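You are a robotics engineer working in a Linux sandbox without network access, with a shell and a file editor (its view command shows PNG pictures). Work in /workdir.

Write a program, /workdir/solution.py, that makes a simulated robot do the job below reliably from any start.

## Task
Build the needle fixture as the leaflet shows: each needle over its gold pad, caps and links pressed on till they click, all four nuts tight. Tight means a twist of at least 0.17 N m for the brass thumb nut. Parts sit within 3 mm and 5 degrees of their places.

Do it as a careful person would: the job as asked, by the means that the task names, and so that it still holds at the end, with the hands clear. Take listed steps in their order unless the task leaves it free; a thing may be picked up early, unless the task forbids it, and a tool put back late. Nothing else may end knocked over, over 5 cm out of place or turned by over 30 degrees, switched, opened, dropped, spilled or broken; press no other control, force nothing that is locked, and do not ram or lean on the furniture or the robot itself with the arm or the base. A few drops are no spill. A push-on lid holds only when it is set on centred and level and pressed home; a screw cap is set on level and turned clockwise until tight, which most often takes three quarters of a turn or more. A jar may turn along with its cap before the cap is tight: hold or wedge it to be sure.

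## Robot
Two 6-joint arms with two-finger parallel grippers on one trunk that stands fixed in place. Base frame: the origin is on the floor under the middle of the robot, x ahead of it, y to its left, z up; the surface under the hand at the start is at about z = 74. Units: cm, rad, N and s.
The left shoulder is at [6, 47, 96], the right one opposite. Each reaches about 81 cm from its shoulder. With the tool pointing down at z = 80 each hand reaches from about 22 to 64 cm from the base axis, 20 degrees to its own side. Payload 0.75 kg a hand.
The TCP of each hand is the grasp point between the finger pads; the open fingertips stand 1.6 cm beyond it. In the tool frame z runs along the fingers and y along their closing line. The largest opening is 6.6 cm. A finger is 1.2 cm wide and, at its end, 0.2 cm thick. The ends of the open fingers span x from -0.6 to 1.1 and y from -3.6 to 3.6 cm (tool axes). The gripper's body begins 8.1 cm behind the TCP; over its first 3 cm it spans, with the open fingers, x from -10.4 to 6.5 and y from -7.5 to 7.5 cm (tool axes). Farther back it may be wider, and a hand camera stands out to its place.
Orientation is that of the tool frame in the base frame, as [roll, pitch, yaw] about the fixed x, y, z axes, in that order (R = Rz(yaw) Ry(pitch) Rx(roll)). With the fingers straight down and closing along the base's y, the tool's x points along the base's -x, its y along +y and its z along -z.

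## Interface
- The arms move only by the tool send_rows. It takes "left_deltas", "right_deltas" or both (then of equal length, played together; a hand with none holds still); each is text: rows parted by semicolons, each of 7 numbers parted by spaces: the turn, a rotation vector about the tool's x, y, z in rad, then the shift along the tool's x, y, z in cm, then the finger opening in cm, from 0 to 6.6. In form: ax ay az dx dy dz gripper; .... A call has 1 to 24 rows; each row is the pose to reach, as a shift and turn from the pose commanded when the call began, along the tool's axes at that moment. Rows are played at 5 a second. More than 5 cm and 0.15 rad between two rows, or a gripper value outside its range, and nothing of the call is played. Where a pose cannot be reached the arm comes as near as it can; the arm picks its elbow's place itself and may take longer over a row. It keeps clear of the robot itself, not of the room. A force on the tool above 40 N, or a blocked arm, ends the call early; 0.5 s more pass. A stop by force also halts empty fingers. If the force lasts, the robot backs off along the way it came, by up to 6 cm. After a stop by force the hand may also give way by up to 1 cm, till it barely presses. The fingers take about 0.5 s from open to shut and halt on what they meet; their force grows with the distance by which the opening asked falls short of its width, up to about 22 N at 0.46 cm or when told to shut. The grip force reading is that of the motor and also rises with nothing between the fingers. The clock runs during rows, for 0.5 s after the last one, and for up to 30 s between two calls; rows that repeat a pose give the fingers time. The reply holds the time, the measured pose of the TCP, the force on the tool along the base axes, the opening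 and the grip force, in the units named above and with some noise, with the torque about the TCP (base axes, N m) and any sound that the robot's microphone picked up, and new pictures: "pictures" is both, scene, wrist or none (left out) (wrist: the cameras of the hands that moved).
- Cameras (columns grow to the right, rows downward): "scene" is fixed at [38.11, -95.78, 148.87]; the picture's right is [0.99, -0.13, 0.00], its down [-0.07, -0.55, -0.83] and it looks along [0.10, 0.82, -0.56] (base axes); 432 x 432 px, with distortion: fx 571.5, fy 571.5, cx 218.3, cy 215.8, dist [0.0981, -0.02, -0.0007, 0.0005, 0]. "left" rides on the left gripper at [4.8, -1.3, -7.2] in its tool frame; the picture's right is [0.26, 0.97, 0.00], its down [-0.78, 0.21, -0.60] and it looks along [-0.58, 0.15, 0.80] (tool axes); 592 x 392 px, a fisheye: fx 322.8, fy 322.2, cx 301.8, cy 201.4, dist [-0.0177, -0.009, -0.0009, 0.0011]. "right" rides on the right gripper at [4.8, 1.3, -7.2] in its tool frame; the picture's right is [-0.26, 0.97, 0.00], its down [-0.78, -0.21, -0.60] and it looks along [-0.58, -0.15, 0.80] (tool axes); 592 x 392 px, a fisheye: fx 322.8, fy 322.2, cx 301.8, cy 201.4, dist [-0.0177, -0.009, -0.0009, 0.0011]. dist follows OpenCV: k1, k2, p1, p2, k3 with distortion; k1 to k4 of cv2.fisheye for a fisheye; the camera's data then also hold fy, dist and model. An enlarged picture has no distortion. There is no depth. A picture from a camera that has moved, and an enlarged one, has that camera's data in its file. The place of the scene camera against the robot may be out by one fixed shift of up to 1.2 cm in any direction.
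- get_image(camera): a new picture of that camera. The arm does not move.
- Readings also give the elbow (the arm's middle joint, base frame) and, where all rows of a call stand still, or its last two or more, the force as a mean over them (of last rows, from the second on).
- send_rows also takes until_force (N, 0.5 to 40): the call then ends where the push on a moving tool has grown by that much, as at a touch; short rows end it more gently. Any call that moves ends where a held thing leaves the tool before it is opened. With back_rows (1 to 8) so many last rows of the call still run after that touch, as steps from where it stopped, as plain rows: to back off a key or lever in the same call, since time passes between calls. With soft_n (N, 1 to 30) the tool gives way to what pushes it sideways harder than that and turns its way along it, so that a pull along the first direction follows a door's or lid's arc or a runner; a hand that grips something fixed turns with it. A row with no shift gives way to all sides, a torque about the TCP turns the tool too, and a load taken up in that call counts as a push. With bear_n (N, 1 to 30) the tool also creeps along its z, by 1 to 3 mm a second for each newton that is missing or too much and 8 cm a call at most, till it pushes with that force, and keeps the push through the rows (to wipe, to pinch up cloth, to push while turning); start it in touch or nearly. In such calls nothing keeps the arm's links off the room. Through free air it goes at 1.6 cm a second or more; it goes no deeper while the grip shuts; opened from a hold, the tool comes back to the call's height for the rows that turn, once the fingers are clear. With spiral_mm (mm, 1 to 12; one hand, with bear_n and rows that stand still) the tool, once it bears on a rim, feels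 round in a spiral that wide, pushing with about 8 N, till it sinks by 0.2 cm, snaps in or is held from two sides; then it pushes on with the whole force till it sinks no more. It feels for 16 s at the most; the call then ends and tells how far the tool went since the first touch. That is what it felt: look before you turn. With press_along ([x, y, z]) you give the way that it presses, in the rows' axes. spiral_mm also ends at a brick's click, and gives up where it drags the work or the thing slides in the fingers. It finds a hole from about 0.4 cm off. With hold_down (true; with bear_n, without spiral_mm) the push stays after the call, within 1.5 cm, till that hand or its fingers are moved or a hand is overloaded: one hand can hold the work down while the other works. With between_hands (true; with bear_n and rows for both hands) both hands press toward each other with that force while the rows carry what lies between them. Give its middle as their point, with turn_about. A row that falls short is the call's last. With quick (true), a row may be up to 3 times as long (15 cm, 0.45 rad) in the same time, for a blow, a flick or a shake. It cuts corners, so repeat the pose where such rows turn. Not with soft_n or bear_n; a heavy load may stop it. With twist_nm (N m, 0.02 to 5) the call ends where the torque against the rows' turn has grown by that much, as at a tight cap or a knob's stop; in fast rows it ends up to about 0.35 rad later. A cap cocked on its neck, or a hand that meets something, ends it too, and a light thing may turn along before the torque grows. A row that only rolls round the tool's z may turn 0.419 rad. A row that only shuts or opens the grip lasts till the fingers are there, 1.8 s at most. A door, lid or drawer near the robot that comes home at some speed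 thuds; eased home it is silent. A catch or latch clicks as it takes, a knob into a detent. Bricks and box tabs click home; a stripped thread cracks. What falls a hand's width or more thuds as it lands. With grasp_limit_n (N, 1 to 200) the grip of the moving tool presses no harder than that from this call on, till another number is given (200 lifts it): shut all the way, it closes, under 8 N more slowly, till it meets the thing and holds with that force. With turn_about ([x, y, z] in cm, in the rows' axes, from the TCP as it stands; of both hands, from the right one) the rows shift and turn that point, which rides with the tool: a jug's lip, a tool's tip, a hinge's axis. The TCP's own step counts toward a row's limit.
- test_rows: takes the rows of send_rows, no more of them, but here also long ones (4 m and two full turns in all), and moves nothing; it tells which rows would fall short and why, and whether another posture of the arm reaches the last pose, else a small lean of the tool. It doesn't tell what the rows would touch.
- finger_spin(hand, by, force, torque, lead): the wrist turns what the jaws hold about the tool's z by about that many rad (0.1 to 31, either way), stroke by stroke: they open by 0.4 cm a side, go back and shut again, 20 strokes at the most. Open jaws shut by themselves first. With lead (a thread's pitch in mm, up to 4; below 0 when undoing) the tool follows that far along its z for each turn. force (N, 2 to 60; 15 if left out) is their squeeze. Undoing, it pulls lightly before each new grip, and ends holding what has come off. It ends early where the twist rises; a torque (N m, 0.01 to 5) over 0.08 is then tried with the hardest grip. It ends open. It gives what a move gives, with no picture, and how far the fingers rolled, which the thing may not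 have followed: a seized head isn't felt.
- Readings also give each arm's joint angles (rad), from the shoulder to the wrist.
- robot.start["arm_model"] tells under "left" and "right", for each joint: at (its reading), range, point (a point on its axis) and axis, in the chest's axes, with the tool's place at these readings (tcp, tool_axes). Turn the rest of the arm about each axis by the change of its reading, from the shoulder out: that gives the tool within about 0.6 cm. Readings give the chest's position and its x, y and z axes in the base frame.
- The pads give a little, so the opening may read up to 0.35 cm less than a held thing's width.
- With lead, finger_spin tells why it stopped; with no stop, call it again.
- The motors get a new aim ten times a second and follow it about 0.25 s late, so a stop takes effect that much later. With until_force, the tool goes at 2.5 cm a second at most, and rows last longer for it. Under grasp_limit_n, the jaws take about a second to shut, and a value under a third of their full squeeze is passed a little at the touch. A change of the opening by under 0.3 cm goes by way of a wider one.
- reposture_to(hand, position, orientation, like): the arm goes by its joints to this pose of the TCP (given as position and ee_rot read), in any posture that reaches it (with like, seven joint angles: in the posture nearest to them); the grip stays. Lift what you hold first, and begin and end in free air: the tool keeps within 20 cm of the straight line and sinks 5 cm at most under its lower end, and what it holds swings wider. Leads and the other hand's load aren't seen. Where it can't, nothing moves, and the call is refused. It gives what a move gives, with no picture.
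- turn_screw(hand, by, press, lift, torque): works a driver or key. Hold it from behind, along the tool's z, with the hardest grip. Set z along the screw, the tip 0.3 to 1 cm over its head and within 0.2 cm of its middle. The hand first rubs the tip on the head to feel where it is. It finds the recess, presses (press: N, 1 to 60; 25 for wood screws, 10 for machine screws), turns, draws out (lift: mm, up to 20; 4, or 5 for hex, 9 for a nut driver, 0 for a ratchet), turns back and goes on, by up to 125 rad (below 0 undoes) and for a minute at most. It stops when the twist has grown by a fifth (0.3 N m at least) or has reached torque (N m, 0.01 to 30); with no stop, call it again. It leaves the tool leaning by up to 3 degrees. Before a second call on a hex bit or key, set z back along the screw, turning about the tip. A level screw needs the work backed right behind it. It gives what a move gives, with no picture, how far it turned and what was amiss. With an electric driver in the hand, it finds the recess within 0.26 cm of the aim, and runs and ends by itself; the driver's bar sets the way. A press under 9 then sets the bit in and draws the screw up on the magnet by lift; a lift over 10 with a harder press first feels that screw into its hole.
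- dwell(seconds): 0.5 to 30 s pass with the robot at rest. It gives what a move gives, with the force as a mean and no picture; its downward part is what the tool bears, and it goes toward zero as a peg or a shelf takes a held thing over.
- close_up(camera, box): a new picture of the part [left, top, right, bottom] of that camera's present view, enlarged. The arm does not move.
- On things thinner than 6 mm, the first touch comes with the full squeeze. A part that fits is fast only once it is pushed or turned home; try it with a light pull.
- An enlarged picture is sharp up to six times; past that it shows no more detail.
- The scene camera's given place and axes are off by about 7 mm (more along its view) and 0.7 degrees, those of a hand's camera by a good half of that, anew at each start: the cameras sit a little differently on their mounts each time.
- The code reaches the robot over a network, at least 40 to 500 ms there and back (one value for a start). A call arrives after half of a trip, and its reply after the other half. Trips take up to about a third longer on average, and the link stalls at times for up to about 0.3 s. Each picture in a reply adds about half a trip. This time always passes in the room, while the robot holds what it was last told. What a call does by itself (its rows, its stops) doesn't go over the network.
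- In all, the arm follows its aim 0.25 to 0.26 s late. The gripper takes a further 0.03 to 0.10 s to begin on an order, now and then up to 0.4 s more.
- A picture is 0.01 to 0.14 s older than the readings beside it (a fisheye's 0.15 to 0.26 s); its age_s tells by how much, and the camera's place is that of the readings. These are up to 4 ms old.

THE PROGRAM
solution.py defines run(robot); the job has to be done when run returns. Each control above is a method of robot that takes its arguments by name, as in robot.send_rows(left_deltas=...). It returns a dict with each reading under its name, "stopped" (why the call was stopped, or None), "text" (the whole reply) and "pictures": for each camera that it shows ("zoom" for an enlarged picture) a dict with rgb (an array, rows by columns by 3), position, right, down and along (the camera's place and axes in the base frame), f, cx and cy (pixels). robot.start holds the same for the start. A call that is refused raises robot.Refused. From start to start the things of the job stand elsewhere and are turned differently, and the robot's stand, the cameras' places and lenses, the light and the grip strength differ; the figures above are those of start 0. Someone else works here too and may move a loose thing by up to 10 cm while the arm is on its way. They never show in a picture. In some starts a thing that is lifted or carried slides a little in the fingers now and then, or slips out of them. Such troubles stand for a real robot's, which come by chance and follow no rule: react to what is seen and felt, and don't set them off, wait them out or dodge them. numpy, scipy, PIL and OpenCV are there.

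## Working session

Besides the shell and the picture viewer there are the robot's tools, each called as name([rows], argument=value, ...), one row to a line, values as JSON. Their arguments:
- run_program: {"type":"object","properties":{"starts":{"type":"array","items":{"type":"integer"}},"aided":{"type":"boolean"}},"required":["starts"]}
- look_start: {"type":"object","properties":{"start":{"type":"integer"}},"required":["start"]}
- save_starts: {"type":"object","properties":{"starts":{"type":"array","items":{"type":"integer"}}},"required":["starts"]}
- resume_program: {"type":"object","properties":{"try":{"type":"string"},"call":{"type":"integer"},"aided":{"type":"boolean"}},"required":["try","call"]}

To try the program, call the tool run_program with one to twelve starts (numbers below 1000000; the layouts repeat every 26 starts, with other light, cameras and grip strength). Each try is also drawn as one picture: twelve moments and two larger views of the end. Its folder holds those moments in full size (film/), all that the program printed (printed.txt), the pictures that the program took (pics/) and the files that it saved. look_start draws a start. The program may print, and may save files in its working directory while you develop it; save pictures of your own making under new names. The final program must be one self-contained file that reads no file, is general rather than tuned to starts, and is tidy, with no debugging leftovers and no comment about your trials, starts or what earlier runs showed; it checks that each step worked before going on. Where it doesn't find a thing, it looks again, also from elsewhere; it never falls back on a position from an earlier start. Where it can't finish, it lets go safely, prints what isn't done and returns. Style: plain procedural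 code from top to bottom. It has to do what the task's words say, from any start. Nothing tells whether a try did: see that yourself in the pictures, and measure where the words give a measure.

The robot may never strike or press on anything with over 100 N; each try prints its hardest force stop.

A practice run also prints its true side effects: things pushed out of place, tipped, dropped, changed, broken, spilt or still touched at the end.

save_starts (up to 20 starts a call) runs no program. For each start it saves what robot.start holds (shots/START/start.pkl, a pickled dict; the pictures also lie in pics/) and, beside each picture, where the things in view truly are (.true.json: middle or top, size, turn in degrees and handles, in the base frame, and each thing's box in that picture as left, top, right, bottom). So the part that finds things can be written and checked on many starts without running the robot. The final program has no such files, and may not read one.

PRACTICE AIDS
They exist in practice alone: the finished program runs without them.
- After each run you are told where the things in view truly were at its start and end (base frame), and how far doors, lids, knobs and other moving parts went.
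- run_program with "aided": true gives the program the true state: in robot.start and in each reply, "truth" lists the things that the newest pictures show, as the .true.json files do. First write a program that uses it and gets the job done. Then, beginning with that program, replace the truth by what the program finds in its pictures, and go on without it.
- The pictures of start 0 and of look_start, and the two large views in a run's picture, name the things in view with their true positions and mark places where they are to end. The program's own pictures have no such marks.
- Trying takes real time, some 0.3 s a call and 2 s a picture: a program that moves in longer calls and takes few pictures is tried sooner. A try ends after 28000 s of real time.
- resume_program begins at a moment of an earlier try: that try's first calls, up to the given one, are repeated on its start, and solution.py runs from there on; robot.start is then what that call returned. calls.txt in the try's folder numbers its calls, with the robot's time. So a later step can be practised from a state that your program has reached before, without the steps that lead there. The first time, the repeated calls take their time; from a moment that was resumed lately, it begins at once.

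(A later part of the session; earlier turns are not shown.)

```bash
cd /workdir; cat src/60_plan.py src/70_carry.py
```

```text
# ---------------------------------------------------------------- choosing grips and places

@cache
def grips_for(kind):
    """All the ways to hold a kind of part, in its axes; swivel is an axis about which the pads leave it free."""
    grips = []
    for touch, (across, past), (wide, high), turns, most, rolls, skews, cost in GRIPS[kind.split()[-1]]:
        leans = np.arange(-int(most / 0.15), int(most / 0.15) + 1) * 0.15
        for turn, lean, roll, (tilt, twist, shift), spare in product(turns, leans, rolls, skews, (1.6, 0.8)):
            side, hand = frame(touch, rot([roll, 0, 0])), hand_frame((0, 0, 0), turn, lean) @ frame((across, 0, past))
            width = wide * abs(np.cos(roll)) + high * abs(np.sin(roll))
            span = width + 0.6 * abs(tilt) + 2.0 * abs(twist)
            extra = 0.8 * (spare < 1) + 5 * (abs(lean) > 0.46 and cost < 5) + np.abs([tilt, twist, shift]) @ [20, 26, 4]
            approach = side @ frame(R=rot([tilt * np.cos(turn), tilt * np.sin(turn), twist])) @ hand @ frame((0, shift, 0))
            grips.append((side @ hand, approach, touch, (0, 0, "arm" in kind and width > 1.5),
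                          width, span, min(OPEN, span + spare + 2 * abs(shift)), 0.45 - 0.5 * abs(tilt), cost + extra))
    return np.array(grips, dtype=[("frame", float, (4, 4)), ("approach", float, (4, 4)), ("touch", float, 3), ("swivel", float, 3)]
                    + [(name, float) for name in ("width", "span", "opening", "give", "cost")])


def off_table(tips, grips):
    """The fingertips' frames raised so that the open fingers clear the table, and the cost of so shallow a grip."""
    drop = 0.5 * np.abs(tips[..., 2, 0]) + (grips["opening"] / 2 + 0.18) * np.abs(tips[..., 2, 1])
    lift = np.maximum(0, TABLE + 0.12 + drop - tips[..., 2, 3])
    tips = tips.copy()
    tips[..., 2, 3] += lift
    return tips, np.where(lift < grips["give"], 3 * lift, np.inf)


@cache
def hand_points():
    """Points on the fingers and then on the body, and how each moves along y with the width held and with the opening."""
    (low, high), upper = np.array(FINGER_HULLS[0]).reshape(2, 4, 3), np.array(FINGER_HULLS[1]).reshape(2, 4, 3)
    finger = np.concatenate([low + t * (high[[0, 2, 1, 3]] - low) for t in (0, 0.15, 0.3, 0.5, 0.75, 1)]
                            + [upper.mean(axis=0)[[0, 2, 1, 3]]])
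    outer = np.tile([0, 0, 0.5, 0.5], 7)
    still = np.zeros(len(HAND_BODY))
    return (np.r_[finger, finger * [1, -1, 1], HAND_BODY], np.r_[0.5 - outer, outer - 0.5, still], np.r_[outer, -outer, still])


def hand_costs(arm, tips, grips, layers):
    """How awkward each of some fingertip frames is: leaning, near the joints' stops or near things; inf if it won't do."""
    shape = tips.shape[:-2]
    tips, grips = tips.reshape(-1, 4, 4), np.broadcast_to(grips, shape).ravel()
    costs = np.full(len(tips), np.inf)
    rows = np.nonzero(tips[:, 2, 2] < -0.6)[0]
    margin = margin_of(arm, rough_joints(arm, tips[rows]))
    rows, margin = rows[margin > 0], margin[margin > 0]
    points, by_width, by_opening = hand_points()
    fingers, body = slice(-len(HAND_BODY)), slice(-len(HAND_BODY), None)
    for first in range(0, len(rows), 2000):
        some, slack = rows[first:first + 2000], margin[first:first + 2000]
        local = np.tile(points, (len(some), 1, 1))
        local[..., 1] += grips["width"][some, None] * by_width + grips["opening"][some, None] * by_opening
        world = local @ tips[some, :3, :3].transpose(0, 2, 1) + tips[some, None, :3, 3]
        tops = layers[cells_of(world)]
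        tops[:, body, 0] = tops[:, body, 2].clip(1.0)
        depth = (tops - (world[..., 2:] - TABLE)).clip(0)
        hazard = depth[:, body, 3] / LEVELS[-1]
        cost = (depth.max(axis=1).clip(0, 0.5)[:, 1:3] @ [4, 1.2] + 3 * np.tanh(depth[:, fingers, 3].sum(axis=1) / 12)
                + 25 * hazard.max(axis=1) + 0.5 * hazard.sum(axis=1)
                + 5 * (1 + tips[some, 2, 2]) + 6 * np.maximum(0, 0.2 - slack) + 500 * np.maximum(0, 0.03 - slack))
        costs[some] = np.where(depth[..., 0].max(axis=1) > 0.1, np.inf, cost)
    return costs.reshape(shape)


def clutter_near(bench, point):
    """The clutter's heights; what a part at point lies on or beside can't be high."""
    near = np.linalg.norm(map_points(0)[..., :2] - point[:2], axis=2) < 3.5
    return np.where(near, bench["clutter"].clip(0, 2.0), bench["clutter"])


def room_for(bench, part):
    things = on_base(bench, bench["plate"]) + shapes_of(others_than(bench, part))
    return obstacles(things, clutter_near(bench, place_of(part)))


def pick_costs(bench, arm, part, layers):
    """The cost of taking a part with each of its grips; those like one that has missed cost more."""
    grips = grips_for(part["kind"])
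    tips, shallow = off_table(part["pose"] @ grips["approach"], grips)
    costs = hand_costs(arm, tips, grips, layers) + grips["cost"] + shallow
    for tip in bench["missed"]:
        costs += 5 * np.exp(-((tips - tip)[:, :3] ** 2 @ [3, 3, 3, 0.5]).sum(axis=1))
    return costs


def turns_of(kind):
    period = SHAPES[kind]["period"] or np.pi / 12
    return np.array([frame(R=rot_z(turn)) for turn in np.arange(0, 2 * np.pi - 1e-3, period)])


def site_costs(bench, arm, step, grips, plate):
    """The cost of fitting a part, held with each of the grips, at each of the turns at which it fits."""
    kind, goal, _ = step
    tips = (plate @ flat_frame(*goal) @ turns_of(kind))[:, None] @ grips["frame"]
    costs = hand_costs(arm, tips, grips, obstacles(on_base(bench, plate), bench["clutter"])) + 8 * (1 + tips[..., 2, 2])
    roll = -arm["sign"] * rough_joints(arm, tips)[..., 5]
    return costs + (3 * np.maximum(0, roll + 0.3) if kind == "nut" else 0.1 * np.abs(roll))


def fitting_costs(bench, arm, step, plate):
    """The same for all the grips of a part, at the best turn."""
    grips = grips_for(step[0])
    costs = np.full(len(grips), np.inf)
    costs[grips["cost"] < 5] = site_costs(bench, arm, step, grips[grips["cost"] < 5], plate).min(axis=0)
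    return costs


def direct_way(bench, part, step):
    """The cost, the arm and the grip with which a part is best taken and fitted in one go."""
    layers, ways = room_for(bench, part), []
    for arm in bench["arms"]:
        costs = pick_costs(bench, arm, part, layers) + fitting_costs(bench, arm, step, bench["plate"])
        ways.append((costs.min(), arm, grips_for(part["kind"])[costs.argmin()]))
    return min(ways, key=lambda way: way[0])


def free_places(bench, arm, part, rest):
    """Random poses in which a part could be set down, and how cramped each is."""
    shape = SHAPES[part["kind"]]
    used = heights(on_base(bench, bench["plate"]) + shapes_of(others_than(bench, part))) > 0
    room = cv2.distanceTransform((bench["free"] & ~used & ~bench["reserved"]).astype(np.uint8), cv2.DIST_L2, 5) * CELL
    reach = np.linalg.norm(map_points(0)[..., :2] - arm["points"][1, :2], axis=2)
    spots = map_points(0)[(room > 1.0) & (reach < 70) & (map_points(0)[..., 0] < bench["first plate"][0, 3] + 9)]
    if not len(spots):
        return np.zeros((0, 4, 4)), np.zeros(0)
    poses = np.tile(np.eye(4), (8000, 1, 1))
    poses[:, :3, 3] = RANDOM.choice(spots, len(poses))
    poses[:, :3, :3] = Rotation.from_rotvec(RANDOM.uniform(-np.pi, np.pi, (len(poses), 1)) * [0, 0, 1]).as_matrix()
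    poses = poses @ resting(shape, rest)
    body = body_of(shape, 1.2)
    gaps = room[cells_of(body @ poses[:, :3, :3].transpose(0, 2, 1) + poses[:, None, :3, 3])].min(axis=1)
    chosen = np.nonzero(gaps > 0.7)[0][:700]
    return poses[chosen], 1.5 * np.maximum(0, 2.0 - gaps[chosen])


def fewer(costs, count):
    """The indices of some of the cheapest of the finite costs, chosen with a little chance."""
    order = np.argsort(costs + RANDOM.uniform(0, 2.5, len(costs)))[:count]
    return order[np.isfinite(costs[order])]


def onward_costs(bench, step, poses, layers, upright):
    """The cost of going on from each pose: of fitting the part from there, or else of standing it up."""
    grips = grips_for(step[0])
    site = apply(bench["planned plate"], step[1][:3])
    worker = nearest_arm(bench, site)
    costs = 25 + 0.5 * np.abs(np.linalg.norm(poses[:, :2, 3] - worker["points"][1, :2], axis=1) - 45)
    for arm in bench["arms"]:
        after = fitting_costs(bench, arm, step, bench["planned plate"]) if upright else np.where(
            grips["frame"][:, 2, 2] < -0.65, 8.0, np.inf)
        down = np.min(poses[:1, 2, :3] @ grips["frame"][:, :3, 2].T, axis=0) < -0.6
        some = fewer(np.where(down, after + grips["cost"], np.inf), 50)
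        if len(some):
            tips, shallow = off_table(poses[:, None] @ grips["approach"][some], grips[some])
            then = hand_costs(arm, tips, grips[some], layers) + shallow + (after + grips["cost"])[some]
            costs = np.minimum(costs, then.min(axis=1))
    return costs


def tipping(tips):
    """Whether one finger lies so far over the other that it tips a part over as the hand draws away."""
    return np.abs(tips[..., 2, 1]) > 0.72


def drawn_aside(tips):
    """The fingertips' frames drawn level toward the lower finger's side."""
    aside = tips.copy()
    aside[..., :2, 3] -= 5 * tips[..., :2, 1] * tips[..., 2:3, 1]
    return aside


def ways_down(kind):
    """The rests in which a part may be let go, each with the rest that it is then tipped into and a cost."""
    upright = SHAPES[kind]["rests"][0]
    ways = [(upright, upright, 0), ((np.pi, 0, 0), (np.pi, 0, 0), 80)]
    for side in (-1, 1):
        lying, aslant = (side * QUARTER, 0.07 * ("arm" in kind), 0), (side * 0.35, 0, 0)
        ways.append((lying, lying, 40))
        if "arm" in kind:
            ways += [((side * 0.7, -0.1, 0), upright, 8), ((side * 2.27, 0.07, 0), lying, 48)]
        if kind == "cap":
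            ways.append((aslant, aslant, 8))
    return sorted(ways, key=lambda way: way[2])


def best_put(bench, arm, part, grips, costs):
    """The cost, the grip and the pose with which a part is best set down on its way to the base."""
    shape, step = SHAPES[part["kind"]], next(step for step in STEPS[len(bench["fitted"]):] if step[0] == part["kind"])
    layers = obstacles(on_base(bench, bench["plate"]) + shapes_of(others_than(bench, part)), bench["clutter"])
    strict = layers.copy()
    strict[..., 0] = np.maximum(layers[..., 2], widened((bench["clutter"] + 1.5) * ~bench["free"], 1.2) - 0.4)
    best = (np.inf, None, None)
    for rest, outcome, extra in ways_down(part["kind"]):
        tips = resting(shape, rest) @ grips["frame"]
        suited = tipping(tips) & (grips["touch"][:, 0] < 3) if rest != outcome else ~tipping(tips)
        some = fewer(np.where((tips[:, 2, 2] < -0.6) & suited, costs, np.inf), 20)
        if not len(some) or costs[some].min() + extra > best[0] - 3:
            continue
        poses, cramped = free_places(bench, arm, part, rest)
        tips = poses[:, None] @ grips["frame"][some]
        totals = hand_costs(arm, tips, grips[some], layers if rest == outcome else strict) + costs[some] + cramped[:, None]
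        if rest != outcome:
            totals += hand_costs(arm, drawn_aside(tips), grips[some], strict) + cramped[:, None]
        able = np.isfinite(totals).any(axis=1)
        if able.any():
            poses, totals = poses[able], totals[able]
            ends = poses @ inv(resting(shape, rest)) @ resting(shape, outcome)
            far = np.linalg.norm(poses[:, :2, 3] - place_of(part)[:2], axis=1)
            totals += (onward_costs(bench, step, ends, layers, extra < 20) + extra + 0.02 * far)[:, None]
            i, j = np.unravel_index(totals.argmin(), totals.shape)
            best = min(best, (totals[i, j], grips[some[j]], poses[i]), key=lambda way: way[0])
    return best


def relay_way(bench, part):
    """The cost, the arm and the grip with which a part is best taken to a better place."""
    layers, ways = room_for(bench, part), []
    for arm in bench["arms"]:
        cost, grip, _ = best_put(bench, arm, part, grips_for(part["kind"]), pick_costs(bench, arm, part, layers))
        ways.append((cost, arm, grip))
    return min(ways, key=lambda way: way[0])


# ---------------------------------------------------------------- taking and setting down

def backed(tip, distance):
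    return tip @ frame((0, 0, -distance))


def miss_of(arm, tip):
    return (tip - true_tip(arm))[:3, 3]


def set_grip(robot, arm, opening):
    """Opens or shuts the fingers gently, with the arm at rest."""
    for _ in range(3):
        grips = np.linspace(arm["width"], opening, int(abs(opening - arm["width"]) / 0.6) + 2)[1:].tolist() + [opening]
        if not send(robot, arm, np.zeros((len(grips), 6)), np.clip(grips, 0, OPEN)):
            return
    raise RuntimeError("the fingers were stopped")


def vantage(arm, tip, back, shift):
    """A place behind tip from which the camera sees what lies there."""
    places = [tip @ frame((share * shift, 0, -back)) for share in (1, 0.5, 0)]
    return next((place for place in places if margin_of(arm, joints_for(arm, place)) > -0.05), places[-1])


def holding(arm):
    return arm["held"] is not None and arm["width"] > max(0.15, arm["held"]["grip"]["width"] - 0.7)


def held_part(arm):
    return dict(arm["held"], pose=true_tip(arm) @ arm["held"]["pose"])


def between_pads(grip, pose):
    """The pose nearest to this one that a part can have between the shut fingers."""
    nominal = inv(grip["frame"])[:3, :3]
    axes = np.array([[0, 1, 0], nominal @ grip["swivel"]])
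    pitch, swivel = axes * (rot_vector(pose[:3, :3] @ nominal.T) @ np.linalg.pinv(axes))[:, None]
    touch = np.clip(apply(pose, grip["touch"]), [-9, -0.07, -9], [9, 0.07, 9])
    return frame(touch, rot(pitch) @ rot(swivel) @ nominal) @ frame(-grip["touch"])


def close_on(robot, arm, tip, grip):
    """Comes down along the fingers to tip and shuts them; backs off and tells if that went wrong."""
    glide(robot, arm, backed(tip, 1.8), grip=grip["opening"])
    glide(robot, arm, shifted(tip, miss_of(arm, backed(tip, 1.8)) * [0.5, 0.5, 0]), 0.5)
    note("  at grip", (miss_of(arm, tip) @ tip[:3, :3]).round(2))  #D
    if miss_of(arm, tip) @ tip[:3, 2] < 0.45:
        set_grip(robot, arm, 0.0)
        note("  shut %.2f of %.2f" % (arm["width"], grip["width"]))  #D
        if max(0.15, grip["width"] - 0.55) < arm["width"] < grip["span"] + 0.35:
            return True
        set_grip(robot, arm, grip["opening"])
    glide(robot, arm, backed(true_tip(arm), 4.0))
    return False


def let_go(robot, arm, opening):
    arm["held"] = None
    set_grip(robot, arm, opening)
    glide(robot, arm, backed(true_tip(arm), 3.0), 1.0)


def take(robot, bench, arm, part, grip):
    """Looks at a part from over it, grips it and lifts it."""
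    kind, shape, planned = part["kind"], SHAPES[part["kind"]], part["pose"] @ grip["approach"]
    TAG[0] = "take " + kind  #D
    note("take", kind, arm["side"], place_of(part).round(1), "lean %.0f" % np.degrees(np.pi - lean_of(planned)), "x %.1f w %.2f span %.2f cost %.1f" % (grip["touch"][0], grip["width"], grip["span"], grip["cost"]))  #D
    call_on(robot, bench, arm)
    bench["missed"].append(planned)
    behind = apply(inv(grip["approach"]), body_of(shape))[:, 0].max()
    move_over(robot, arm, vantage(arm, planned, 8.0, max(0.0, behind - 2.5)), OPEN)
    view = dict(look_at(robot, arm, part, 1.8), least=0.6)
    loose = "arm" in kind or over_plate(bench["plate"], place_of(part))
    guesses = [shifted(part["pose"], [x, y, 0]) for x, y in ((0, 0), (0.7, 0), (-0.7, 0), (0, 0.7), (0, -0.7))]
    pose = make_out([view], kind, guesses, 0.3, *((0.1, 0.02) if loose else ()))
    merit = merit_of([view], kind, pose)
    LOG[view["n"]]["fit"] = (kind, pose)  #D
    note("  seen #%d %.2f" % (view["n"], merit), (place_of(dict(part, pose=pose)) - place_of(part)).round(2), np.degrees(rot_vector(pose[:3, :3] @ part["pose"][:3, :3].T)).round(1))  #D
    if merit < min(LIKELY, part.get("merit", 1.0) - 0.06) - 0.04 or ("arm" in kind and wrong_way_up(view, shape, pose)):
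        lose(bench, part)
        raise RuntimeError("the %s doesn't lie as it did" % kind)
    part["pose"] = pose
    tip = off_table(pose @ grip["approach"], grip)[0]
    glide(robot, arm, backed(tip, 6.0))
    if not close_on(robot, arm, tip, grip):
        part["misses"] = part.get("misses", 0) + 1
        if part["misses"] == 2:
            lose(bench, part)
        raise RuntimeError("the fingers didn't get hold of the %s" % kind)
    held = between_pads(grip, inv(true_tip(arm)) @ pose)
    held[1, 3] -= apply(held, grip["touch"])[1]
    arm["held"] = {"kind": kind, "pose": held, "grip": grip}
    bench["parts"] = others_than(bench, part)
    glide(robot, arm, raised(true_tip(arm), 2.5), 1.0)
    if not holding(arm):
        raise RuntimeError("the %s slipped out" % kind)
    bench["missed"].pop()


def check_held(arm, view):
    """Measures where the held part sits in the fingers, and whether it has slid; gives the share of its edges that show."""
    if not holding(arm):
        raise RuntimeError("the %s slipped out" % arm["held"]["kind"])
    shape, before, grip = SHAPES[arm["held"]["kind"]], arm["held"]["pose"], arm["held"]["grip"]
    own = dict(seen_from(view, inv(arm["tip"])), least=0.25)
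    cuts = cuts_around([own], shape, before, 1.0, np.clip(110 / radius_of(shape), 20, 45))
    axes = np.array([[0, 1, 0], before[:3, :3] @ grip["swivel"]])
    motions = np.r_[np.eye(6)[:3], np.c_[np.cross(axes, before[:3, :3] @ (middle_of(shape) - grip["touch"])), axes]]
    fits = []
    for slide, spread, doubt in SLIDES:
        search = np.array(spread)[:, None] * motions
        rough = hunt(cuts, shape, shifted(before, [0, 0, slide]), search)
        pose = between_pads(grip, fit(cuts, shape, rough, rough, 2 * search))
        slid = abs(apply(pose - before, grip["touch"])[2])
        fits.append((rate(cuts, shape, pose)[0] - doubt - 0.15 * slid, pose))
    share, pose = max(fits, key=lambda item: item[0])
    LOG[view["n"]]["fit"] = (arm["held"]["kind"], view["frame"] @ arm["tip"] @ pose)  #D
    note("  in hand #%d" % view["n"], np.array([f[0] for f in fits]).round(2), "w %.2f" % arm["width"], np.r_[(apply(pose, grip["touch"]) - apply(inv(grip["frame"]), grip["touch"])).round(2), np.degrees(rot_vector(pose[:3, :3] @ grip["frame"][:3, :3])).round(1)])  #D
    if share > 0.35:
        arm["held"]["pose"] = pose
    return share


def laying(arm, pose):
    """The fingertips' frame that lays the held part at pose, or as near to that as the hand may lean."""
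    held = arm["held"]
    tip = pose @ inv(held["pose"])
    if tip[2, 2] < -0.59:
        return tip
    tip = pose @ held["grip"]["frame"]
    return raised(tip, TABLE - apply(tip @ held["pose"], body_of(SHAPES[held["kind"]]))[:, 2].min())


def set_down(robot, bench, arm):
    """Sets what the arm holds on a free place of the table, and tips it over there if it is to be righted."""
    kind, grip = arm["held"]["kind"], arm["held"]["grip"]
    TAG[0] = "put " + kind  #D
    way = best_put(bench, arm, held_part(arm), np.array([grip]), np.zeros(1))
    pose = way[2]
    if pose is None:
        raise RuntimeError("no room to set the %s down" % kind)
    note("put", kind, pose[:3, 3].round(1), "lean %.0f cost %.1f" % (np.degrees(lean_of(pose)), way[0]))  #D
    move_over(robot, arm, raised(laying(arm, pose), 3.0))
    check_held(arm, look_at(robot, arm, held_part(arm), 1.0))
    tip = laying(arm, pose)
    glide(robot, arm, raised(tip, -0.05), 0.5)
    note("  down", miss_of(arm, tip).round(2))  #D
    if miss_of(arm, tip)[2] < -0.8:
        bench["reserved"] = bench["reserved"] | (heights(shapes_of([held_part(arm)])) > 0)
        raise RuntimeError("something lies where the %s was to go" % kind)
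    part = {"kind": kind, "pose": shifted(pose, -miss_of(arm, tip) * [1, 1, 0])}
    bench["parts"].append(part)
    if lean_of(pose) > 0.2:
        lose(bench, part)
    if tipping(pose @ grip["frame"]):
        arm["held"] = None
        set_grip(robot, arm, grip["width"] + 0.5)
        glide(robot, arm, drawn_aside(tip), 0.3)
    else:
        let_go(robot, arm, min(grip["opening"], arm["width"] + 1.6))


def free_hands(robot, bench):
    """Sets down what a hand still holds, or notes where it was lost."""
    for arm in bench["arms"]:
        if arm["held"]:
            set_grip(robot, arm, 0.0)
        if holding(arm):
            set_down(robot, bench, arm)
        elif arm["held"]:
            lose(bench, held_part(arm))
            arm["held"] = None


def relay(robot, bench, part):
    """Takes a part to a place from which it is easier to go on."""
    part = lying_on(bench, part) or part
    cost, arm, grip = relay_way(bench, part)
    note("relay cost %.1f" % cost)  #D
    if grip is None:
        lose(bench, part)
        raise RuntimeError("no way to move the %s" % part["kind"])
    take(robot, bench, arm, part, grip)
    set_down(robot, bench, arm)
```

```bash
cd /workdir; cat src/75_fit.py src/90_run.py
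```

```text
# ---------------------------------------------------------------- fitting a part

def sight_base(robot, bench, arm, around):
    """A view of the base round a point, and the base's frame as that view shows it."""
    inward = (bench["plate"][:3, 3] - around) * [0.25, 0.25, 0]
    for radius, rough in ((6.0, False), (11.0, False), (11.0, True)):
        if not rough:
            view = look(robot, arm, np.r_[box_round(around, radius - 1.0), box_round(around + inward, radius)])
        sight = sight_plate(view, bench["plate"], rough)
        if sight is not None:
            seen = view["frame"] @ inv(sight["frame"])
            note("  dots #%d %d" % (view["n"], sight["count"]), (apply(seen @ inv(bench["plate"]), around) - around).round(2), np.degrees(rot_vector(seen[:3, :3] @ bench["plate"][:3, :3].T)).round(1))  #D
            if lean_of(seen) < 0.06:
                bench["plate"] = bench["planned plate"] = flat_frame(seen[0, 3], seen[1, 3], PLATE_TOP, yaw_of(seen))
                return view, seen
    bench["base lost"] = True
    raise RuntimeError("the base isn't where it was")


def aim_at(robot, bench, arm, goal):
    """Sees the base and the held part in one picture; gives the fingertips' frame with the part at its goal."""
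    view, seen = sight_base(robot, bench, arm, place_of(held_part(arm)))
    if check_held(arm, view) < 0.35:
        raise RuntimeError("the %s sits askew in the fingers" % arm["held"]["kind"])
    return seen @ goal @ inv(arm["held"]["pose"])


def settle(robot, arm, tip, offset):
    """Comes down on tip in stages, each making up for the miss of the last; gives the offset that it takes."""
    for _ in range(2):
        glide(robot, arm, raised(shifted(tip, offset), 1.0))
        for height in (0.5, 0.0):
            glide(robot, arm, raised(shifted(tip, offset), height), 0.5)
            miss = miss_of(arm, tip) * [1, 1, 0]
            note("    settle", miss_of(arm, raised(tip, height)).round(2))  #D
            offset = np.clip(offset + 0.5 * miss, -0.4, 0.4)
        if np.linalg.norm(miss) < 0.1:
            break
    return offset


def wiggle(robot, arm, tip, size, turn):
    """Feels round tip in a spiral, pressing lightly."""
    path = []
    for t in np.linspace(0, 1, 21)[1:]:
        shift = size * np.sqrt(t) * np.array([np.cos(15 * t), np.sin(15 * t), 0]) * (t < 1)
        path.append(joints_for(arm, frame(tip[:3, 3] + shift, rot_z(turn * np.sin(3 * np.pi * t)) @ tip[:3, :3]), arm["q"]))
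    follow(robot, arm, path)


def sink_to(robot, arm, tip, offset, height, feel):
    """Lowers the held part to a height over its goal, feeling round if asked; tells whether it got there."""
    glide(robot, arm, raised(shifted(tip, offset), height), 0.4)
    note("    sink to %.2f" % height, (-miss_of(arm, tip)).round(2), st(arm))  #D
    if -miss_of(arm, tip)[2] > height + 0.3 and feel:
        wiggle(robot, arm, raised(shifted(tip, offset), height), 0.3, 0.035 * (SHAPES[arm["held"]["kind"]]["period"] > 0))
        note("    wiggled", (-miss_of(arm, tip)).round(2), st(arm))  #D
    return -miss_of(arm, tip)[2] < height + 0.3


def press(robot, arm, tip):
    """Presses straight down toward tip, harder and harder, till a click is heard or the hand slips past it."""
    for force in (8, 14, 19, 23, 27, 31):
        miss = miss_of(arm, tip)
        if not arm["clicked"] and miss[2] < 0.55 and np.linalg.norm(miss[:2]) < 0.45:
            q = joints_for(arm, raised(tip, -miss[2]), arm["q"])
            J = forward(arm, q)[1]
            way = np.sign(np.linalg.solve(J, [0, 0, -1, 0, 0, 0])) * [0, 1, 1, 0, 0, 0]
            play(robot, arm, [lead(arm, q, way) - J[2] * force / STIFFNESS] * 3)
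            note("    press", force, (-miss_of(arm, tip)).round(2), st(arm))  #D
    play(robot, arm, [lead(arm, arm["q"], 0)] * 2)


def push_home(robot, arm, step, tip, offset, misses):
    """Takes the held part from over its place down into it; tells whether it may be let go there."""
    kind, _, entry = step
    if kind == "nut":
        return sink_to(robot, arm, tip, offset, 0.45, False) or -miss_of(arm, tip)[2] < 0.9
    if kind == "board":
        sink_to(robot, arm, tip, offset, -0.2, False)
        wiggle(robot, arm, raised(shifted(tip, offset), -0.3), 0.4, 0.03)
        note("    wiggled", (-miss_of(arm, tip)).round(2), st(arm))  #D
        return -miss_of(arm, tip)[2] < 0.2
    if not sink_to(robot, arm, tip, offset, entry - 0.6, misses > 0):
        return False
    if kind in SNAPS:
        press(robot, arm, shifted(tip, miss_of(arm, tip) * [-0.5, -0.5, 0]))
        return arm["clicked"] or (misses > 1 and np.linalg.norm(miss_of(arm, tip) * [2, 2, 1]) < 0.6)
    offset = (offset - miss_of(arm, tip) * [1, 1, 0]) / 2
    if not sink_to(robot, arm, tip, offset, entry - 1.3, True):
        return False
    return sink_to(robot, arm, tip, offset, -0.05, kind != "pillar") or kind == "pillar"


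def insert(robot, bench, arm, step):
    """Puts the held part in its place, and leaves the fingers on it."""
    kind, goal, entry = step
    TAG[0] = "fit " + kind  #D
    costs = site_costs(bench, arm, step, np.array([arm["held"]["grip"]]), bench["plate"])[:, 0]
    if not np.isfinite(costs.min()):
        raise RuntimeError("the %s can't be fitted as it is held" % kind)
    goal, as_taken = flat_frame(*goal) @ turns_of(kind)[costs.argmin()], arm["held"]["pose"]
    move_over(robot, arm, lifted(bench["plate"] @ goal @ inv(as_taken)))
    tip, offset, misses = aim_at(robot, bench, arm, goal), np.zeros(3), 0
    arm["clicked"] = False
    for attempt in range(7):
        offset = settle(robot, arm, raised(tip, entry + 0.45), offset)
        tip = aim_at(robot, bench, arm, goal)
        note("  off", (-miss_of(arm, tip)).round(2))  #D
        if np.linalg.norm(miss_of(arm, tip)[:2]) < 0.12 + 0.03 * attempt:
            if push_home(robot, arm, step, tip, offset, misses):
                return tip
            misses += 1
            glide(robot, arm, raised(true_tip(arm), entry + 1.5 + miss_of(arm, tip)[2]), 1.0)
            if misses == 2:
                arm["held"]["pose"] = as_taken
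            tip = aim_at(robot, bench, arm, goal)
    raise RuntimeError("the %s won't go in" % kind)


def roll_to(robot, arm, angle, grip, stride=0.41, **options):
    """Sets the grip, then rolls the wrist alone; gives the reason if that stopped early."""
    by = angle + arm["sign"] * arm["q"][5]
    count = int(abs(by) / stride) + 1
    steps = [np.r_[0, 0, 0, 0, 0, by * min(1, i / count)] for i in range(count + 2)]
    return send(robot, arm, steps, [grip] * len(steps), **options)


def grip_nut(robot, arm, point):
    """Brings the wrist's axis over a stud, the fingertips level with point, and shuts the fingers."""
    wrist = inv(step_frame(arm["errors"][6:12]) @ arm["mount"] @ arm["tip"])
    tip = hand_frame(point, yaw_of(true_tip(arm)) + np.pi) @ frame(wrist[:3, 2] * wrist[2, 3] / wrist[2, 2] - wrist[:3, 3])
    note("    regrip", (-miss_of(arm, tip)).round(2))  #D
    if np.linalg.norm(miss_of(arm, tip) * [1, 1, 0.7]) > 0.2:
        glide(robot, arm, tip, 0.5)
        note("        ->", (-miss_of(arm, tip)).round(2))  #D
    play(robot, arm, [lead(arm, joints_for(arm, tip, arm["q"]), 0)] * 3, 0.0)
    return arm["width"] > 1.7


def stroke(robot, arm, stride, twist):
    """Turns the nut in the fingers as far as the wrist goes; tells whether the twist rose by that much first."""
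    stopped = roll_to(robot, arm, 2.75, 0.0, stride, twist_nm=twist)
    note("    stroke %.2f q5 %.2f z %.2f" % (stride, arm["q"][5], true_tip(arm)[2, 3] - PLATE_TOP), st(arm))  #D
    return "torque" in (stopped or "")


def screw_down(robot, arm, point):
    """Turns the nut in the fingers down in quick strokes and tight in a slow one; tells whether it came tight."""
    stops = 0
    for _ in range(18):
        if stroke(robot, arm, 0.41, 0.1):
            stops += 1
            roll_to(robot, arm, 1.4, 3.3)
            roll_to(robot, arm, 1.4, 0.0)
            if stroke(robot, arm, 0.1, NUT_TWIST) or stops == 3:
                return True
        roll_to(robot, arm, -2.75, 3.3)
        if not grip_nut(robot, arm, point):
            return False
    return False


def in_place(robot, bench, arm, step):
    """Looks from above whether a part sits where it belongs; one that is seen beside its place is loose again."""
    kind, goal, _ = step
    TAG[0] = "check " + kind  #D
    part = {"kind": kind, "pose": bench["plate"] @ flat_frame(*goal), "merit": 0.0}
    allowed = np.array([0.2, 0.14, 0.04]) + 0.03 * bench["refits"] if kind == "board" else np.array([0.25, 0.25, 0.06])
    wanted = 2 if kind in SNAPS else 1
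    for lean, roll in ((0.0, 0.0), (0.25, 0.35), (0.1, -0.35)):
        view_from(robot, arm, place_of(part), 19, 0.3, lean, 0.0, roll)
        view, seen = sight_base(robot, bench, arm, place_of(part))
        view["least"] = 0.5
        depth = 0.2 if kind == "nut" and not bench["placed"]["fast"] else 0.0
        pose = make_out([view], kind, [seen @ flat_frame(*goal)], 0.15, depth)
        off, merit = frame_step(inv(seen @ flat_frame(*goal)) @ pose), merit_of([view], kind, pose)
        LOG[view["n"]]["fit"] = (kind, pose)  #D
        note("  check #%d %.2f" % (view["n"], merit), off[:3].round(2), np.degrees(off[3:]).round(1), truth_of(robot, kind))  #D
        if "arm" in kind and wrong_way_up(view, SHAPES[kind], pose):
            pose = rolled(pose, np.pi)
        elif merit > 0.4 and (np.abs(off[[0, 1, 5]]) < allowed).all():
            wanted -= 1
        if not wanted:
            return True
        if merit > part["merit"]:
            part.update(pose=pose, merit=merit)
    if part["merit"] > LIKELY:
        bench["parts"].append(part)
    else:
        lose(bench, part)
    return False


def press_on_top(robot, bench, arm, step):
    """Presses on a part that stands in its place with the shut fingertips; tells whether it clicked."""
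    kind, goal, _ = step
    top = apply(bench["plate"] @ flat_frame(*goal), [0, 0, body_of(SHAPES[kind])[:, 2].max()])
    tip = hand_frame(top, heading_to(arm, top))
    arm["clicked"] = False
    move_over(robot, arm, raised(tip, 2.5), 0.0)
    settle(robot, arm, raised(tip, 0.9), np.zeros(3))
    press(robot, arm, tip)
    glide(robot, arm, raised(true_tip(arm), 3.0))
    return arm["clicked"]


def tighten_again(robot, bench, arm, step):
    """Takes hold of a nut that stands on its stud and screws it down; tells whether it came tight."""
    stud = apply(bench["plate"] @ flat_frame(*step[1]), [0, 0, 0.5])
    move_over(robot, arm, raised(hand_frame(stud, heading_to(arm, stud)), 3.0), 3.6)
    try:
        return grip_nut(robot, arm, stud) and screw_down(robot, arm, stud)
    finally:
        let_go(robot, arm, 3.3)


def secure(robot, bench):
    """Checks the part last put in, and presses or screws it home if it isn't yet."""
    step = kind, goal, _ = STEPS[len(bench["fitted"])]
    placed = bench["placed"]
    arm = call_on(robot, bench, nearest_arm(bench, apply(bench["plate"], goal[:3])))
    if not (kind in SNAPS and placed["fast"]) and not in_place(robot, bench, arm, step):
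        bench.update(placed=None, refits=bench["refits"] + 1)
        raise RuntimeError("the %s isn't in place" % kind)
    if placed["fast"] or placed["tries"] == 3:
        bench["fitted"].append({"kind": kind, "goal": flat_frame(*goal), "fast": placed["fast"]})
        bench.update(placed=None, refits=0)
        note("FITTED", kind, placed["fast"])  #D
    else:
        placed["tries"] += 1
        placed["fast"] = (tighten_again if kind == "nut" else press_on_top)(robot, bench, arm, step)


def fit_next(robot, bench):
    """Takes the leaflet's next part and fits it, or brings it to where that can be done."""
    step = kind, _, _ = STEPS[len(bench["fitted"])]
    parts = [part for part in bench["parts"] if part["kind"] == kind]
    if not parts:
        if not search(robot, bench, kind):
            raise LookupError("no %s is to be found" % kind)
        return
    cost, arm, grip, part = min([direct_way(bench, part, step) + (part,) for part in parts], key=lambda way: way[0])
    note("direct %s %.1f" % (kind, cost))  #D
    if cost > 11 or lying_on(bench, part):
        relay(robot, bench, part)
        return
    take(robot, bench, arm, part, grip)
    tip = insert(robot, bench, arm, step)
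    stud = apply(tip @ arm["held"]["pose"], [0, 0, 0.5])
    bench["placed"], arm["held"] = {"fast": False, "tries": 0}, None
    try:
        bench["placed"]["fast"] = screw_down(robot, arm, stud) if kind == "nut" else kind not in SNAPS or arm["clicked"]
    finally:
        let_go(robot, arm, min(grip["opening"], grip["width"] + 1.2))


# ---------------------------------------------------------------- the job

def get_ready(robot, bench):
    """Measures the fingers and the arms, finds the base and takes stock of the parts."""
    arms = bench["arms"]
    measured = [measure_fingers(arm, start_view(robot, arm)) for arm in arms]
    plate = find_plate([start_view(robot, arm) for arm in arms])
    for arm in arms:
        take_command(robot, arm, joints_for(arm, home_of(arm)))
    ahead = np.array([50.0, 0.0, PLATE_TOP]) if plate is None else plate[:3, 3]
    for arm, done in zip(arms, measured):
        for turn in (0.0, 0.4, -0.4):
            if not done and view_from(robot, call_on(robot, bench, arm), ahead + [-8, 16 * arm["sign"], 0], 22, 0.4, 0, turn):
                done = measure_fingers(arm, look(robot, arm))
                note("fingers again", done)  #D
    find_base(robot, bench, arms[0], ahead)
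    for arm in arms:
        views = calibrate(robot, bench, call_on(robot, bench, arm), arm is arms[0], 7)
        note("calibrated", arm["side"], len(views), bench["plate"][:2, 3].round(1))  #D
        if len(views) < 3:
            raise LookupError("the %s camera doesn't make out the base" % arm["side"])
        arm["table"] = table_colour(views, bench["plate"])
    bench["first plate"] = bench["plate"].copy()
    survey(robot, bench, apply(bench["plate"], np.c_[SURVEY, np.zeros(len(SURVEY))]), SHAPES)
    note("stock", *["%s:%.2f" % (part["kind"].replace(" ", "_"), part["merit"]) for part in bench["parts"]])  #D
    for kind in SHAPES:
        if lacking(bench, kind):
            search(robot, bench, kind)
    snapshot(bench)  #D


def go_on(robot, bench):
    """Does the one thing that is most pressing."""
    free_hands(robot, bench)
    if bench["base lost"]:
        find_base(robot, bench, nearest_arm(bench, bench["plate"][:3, 3]), bench["plate"][:3, 3])
    elif bench["lost"]:
        search(robot, bench, bench["lost"].pop())
    elif out_of_reach(bench, bench["plate"]) > (0.6 if len(bench["fitted"]) > 2 else 0.0) and not fits_from_afar(bench):
        bring_base(robot, bench)
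    elif bench["placed"]:
        secure(robot, bench)
    else:
        fit_next(robot, bench)


def build(robot, bench):
    """Goes through the leaflet, trying again after each mishap as long as there is progress."""
    idle = 0
    while len(bench["fitted"]) < len(STEPS) and idle < (30 if len(bench["fitted"]) > 2 else 50):
        done = len(bench["fitted"])
        checkpoint(bench)  #D
        try:
            go_on(robot, bench)
        except (RuntimeError, robot.Refused) as trouble:
            print("Trying again:", trouble)
            note("TROUBLE", trouble)  #D
        idle = 0 if len(bench["fitted"]) > done else idle + 1


def stand_clear(robot, bench):
    """Lets go of whatever is held and takes both hands away."""
    for _ in range(3):
        try:
            free_hands(robot, bench)
            send_home(robot, bench["arms"])
            return
        except (RuntimeError, robot.Refused) as trouble:
            print("Trying again:", trouble)


def run(robot):
    cv2.setNumThreads(1)
    bench = {
        "arms": [new_arm(robot, side) for side in ("right", "left")],
        "parts": [], "fitted": [], "lost": [], "last seen": {}, "missed": [], "placed": None, "refits": 0,
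        "free": np.zeros(MAP_SIZE, bool), "reserved": np.zeros(MAP_SIZE, bool),
        "solid": np.ones((len(LEVELS), MAP_SIZE[0] // 2, MAP_SIZE[1] // 2), bool),
    }
    BENCH.append(bench)  #D
    for arm in bench["arms"]:
        take_reply(arm, robot.start)
    try:
        get_ready(robot, bench)
        build(robot, bench)
    except (LookupError, RuntimeError, robot.Refused) as trouble:
        print("Stopped:", trouble)
        note("STOPPED", traceback.format_exc())  #D
    stand_clear(robot, bench)
    left = [part["kind"] + " (in place, but not felt to be fast)" for part in bench["fitted"] if not part["fast"]]
    left += [kind for kind, _, _ in STEPS[len(bench["fitted"]):]]
    print("Not done: " + ", ".join(left) if left else "The fixture is built.")
```

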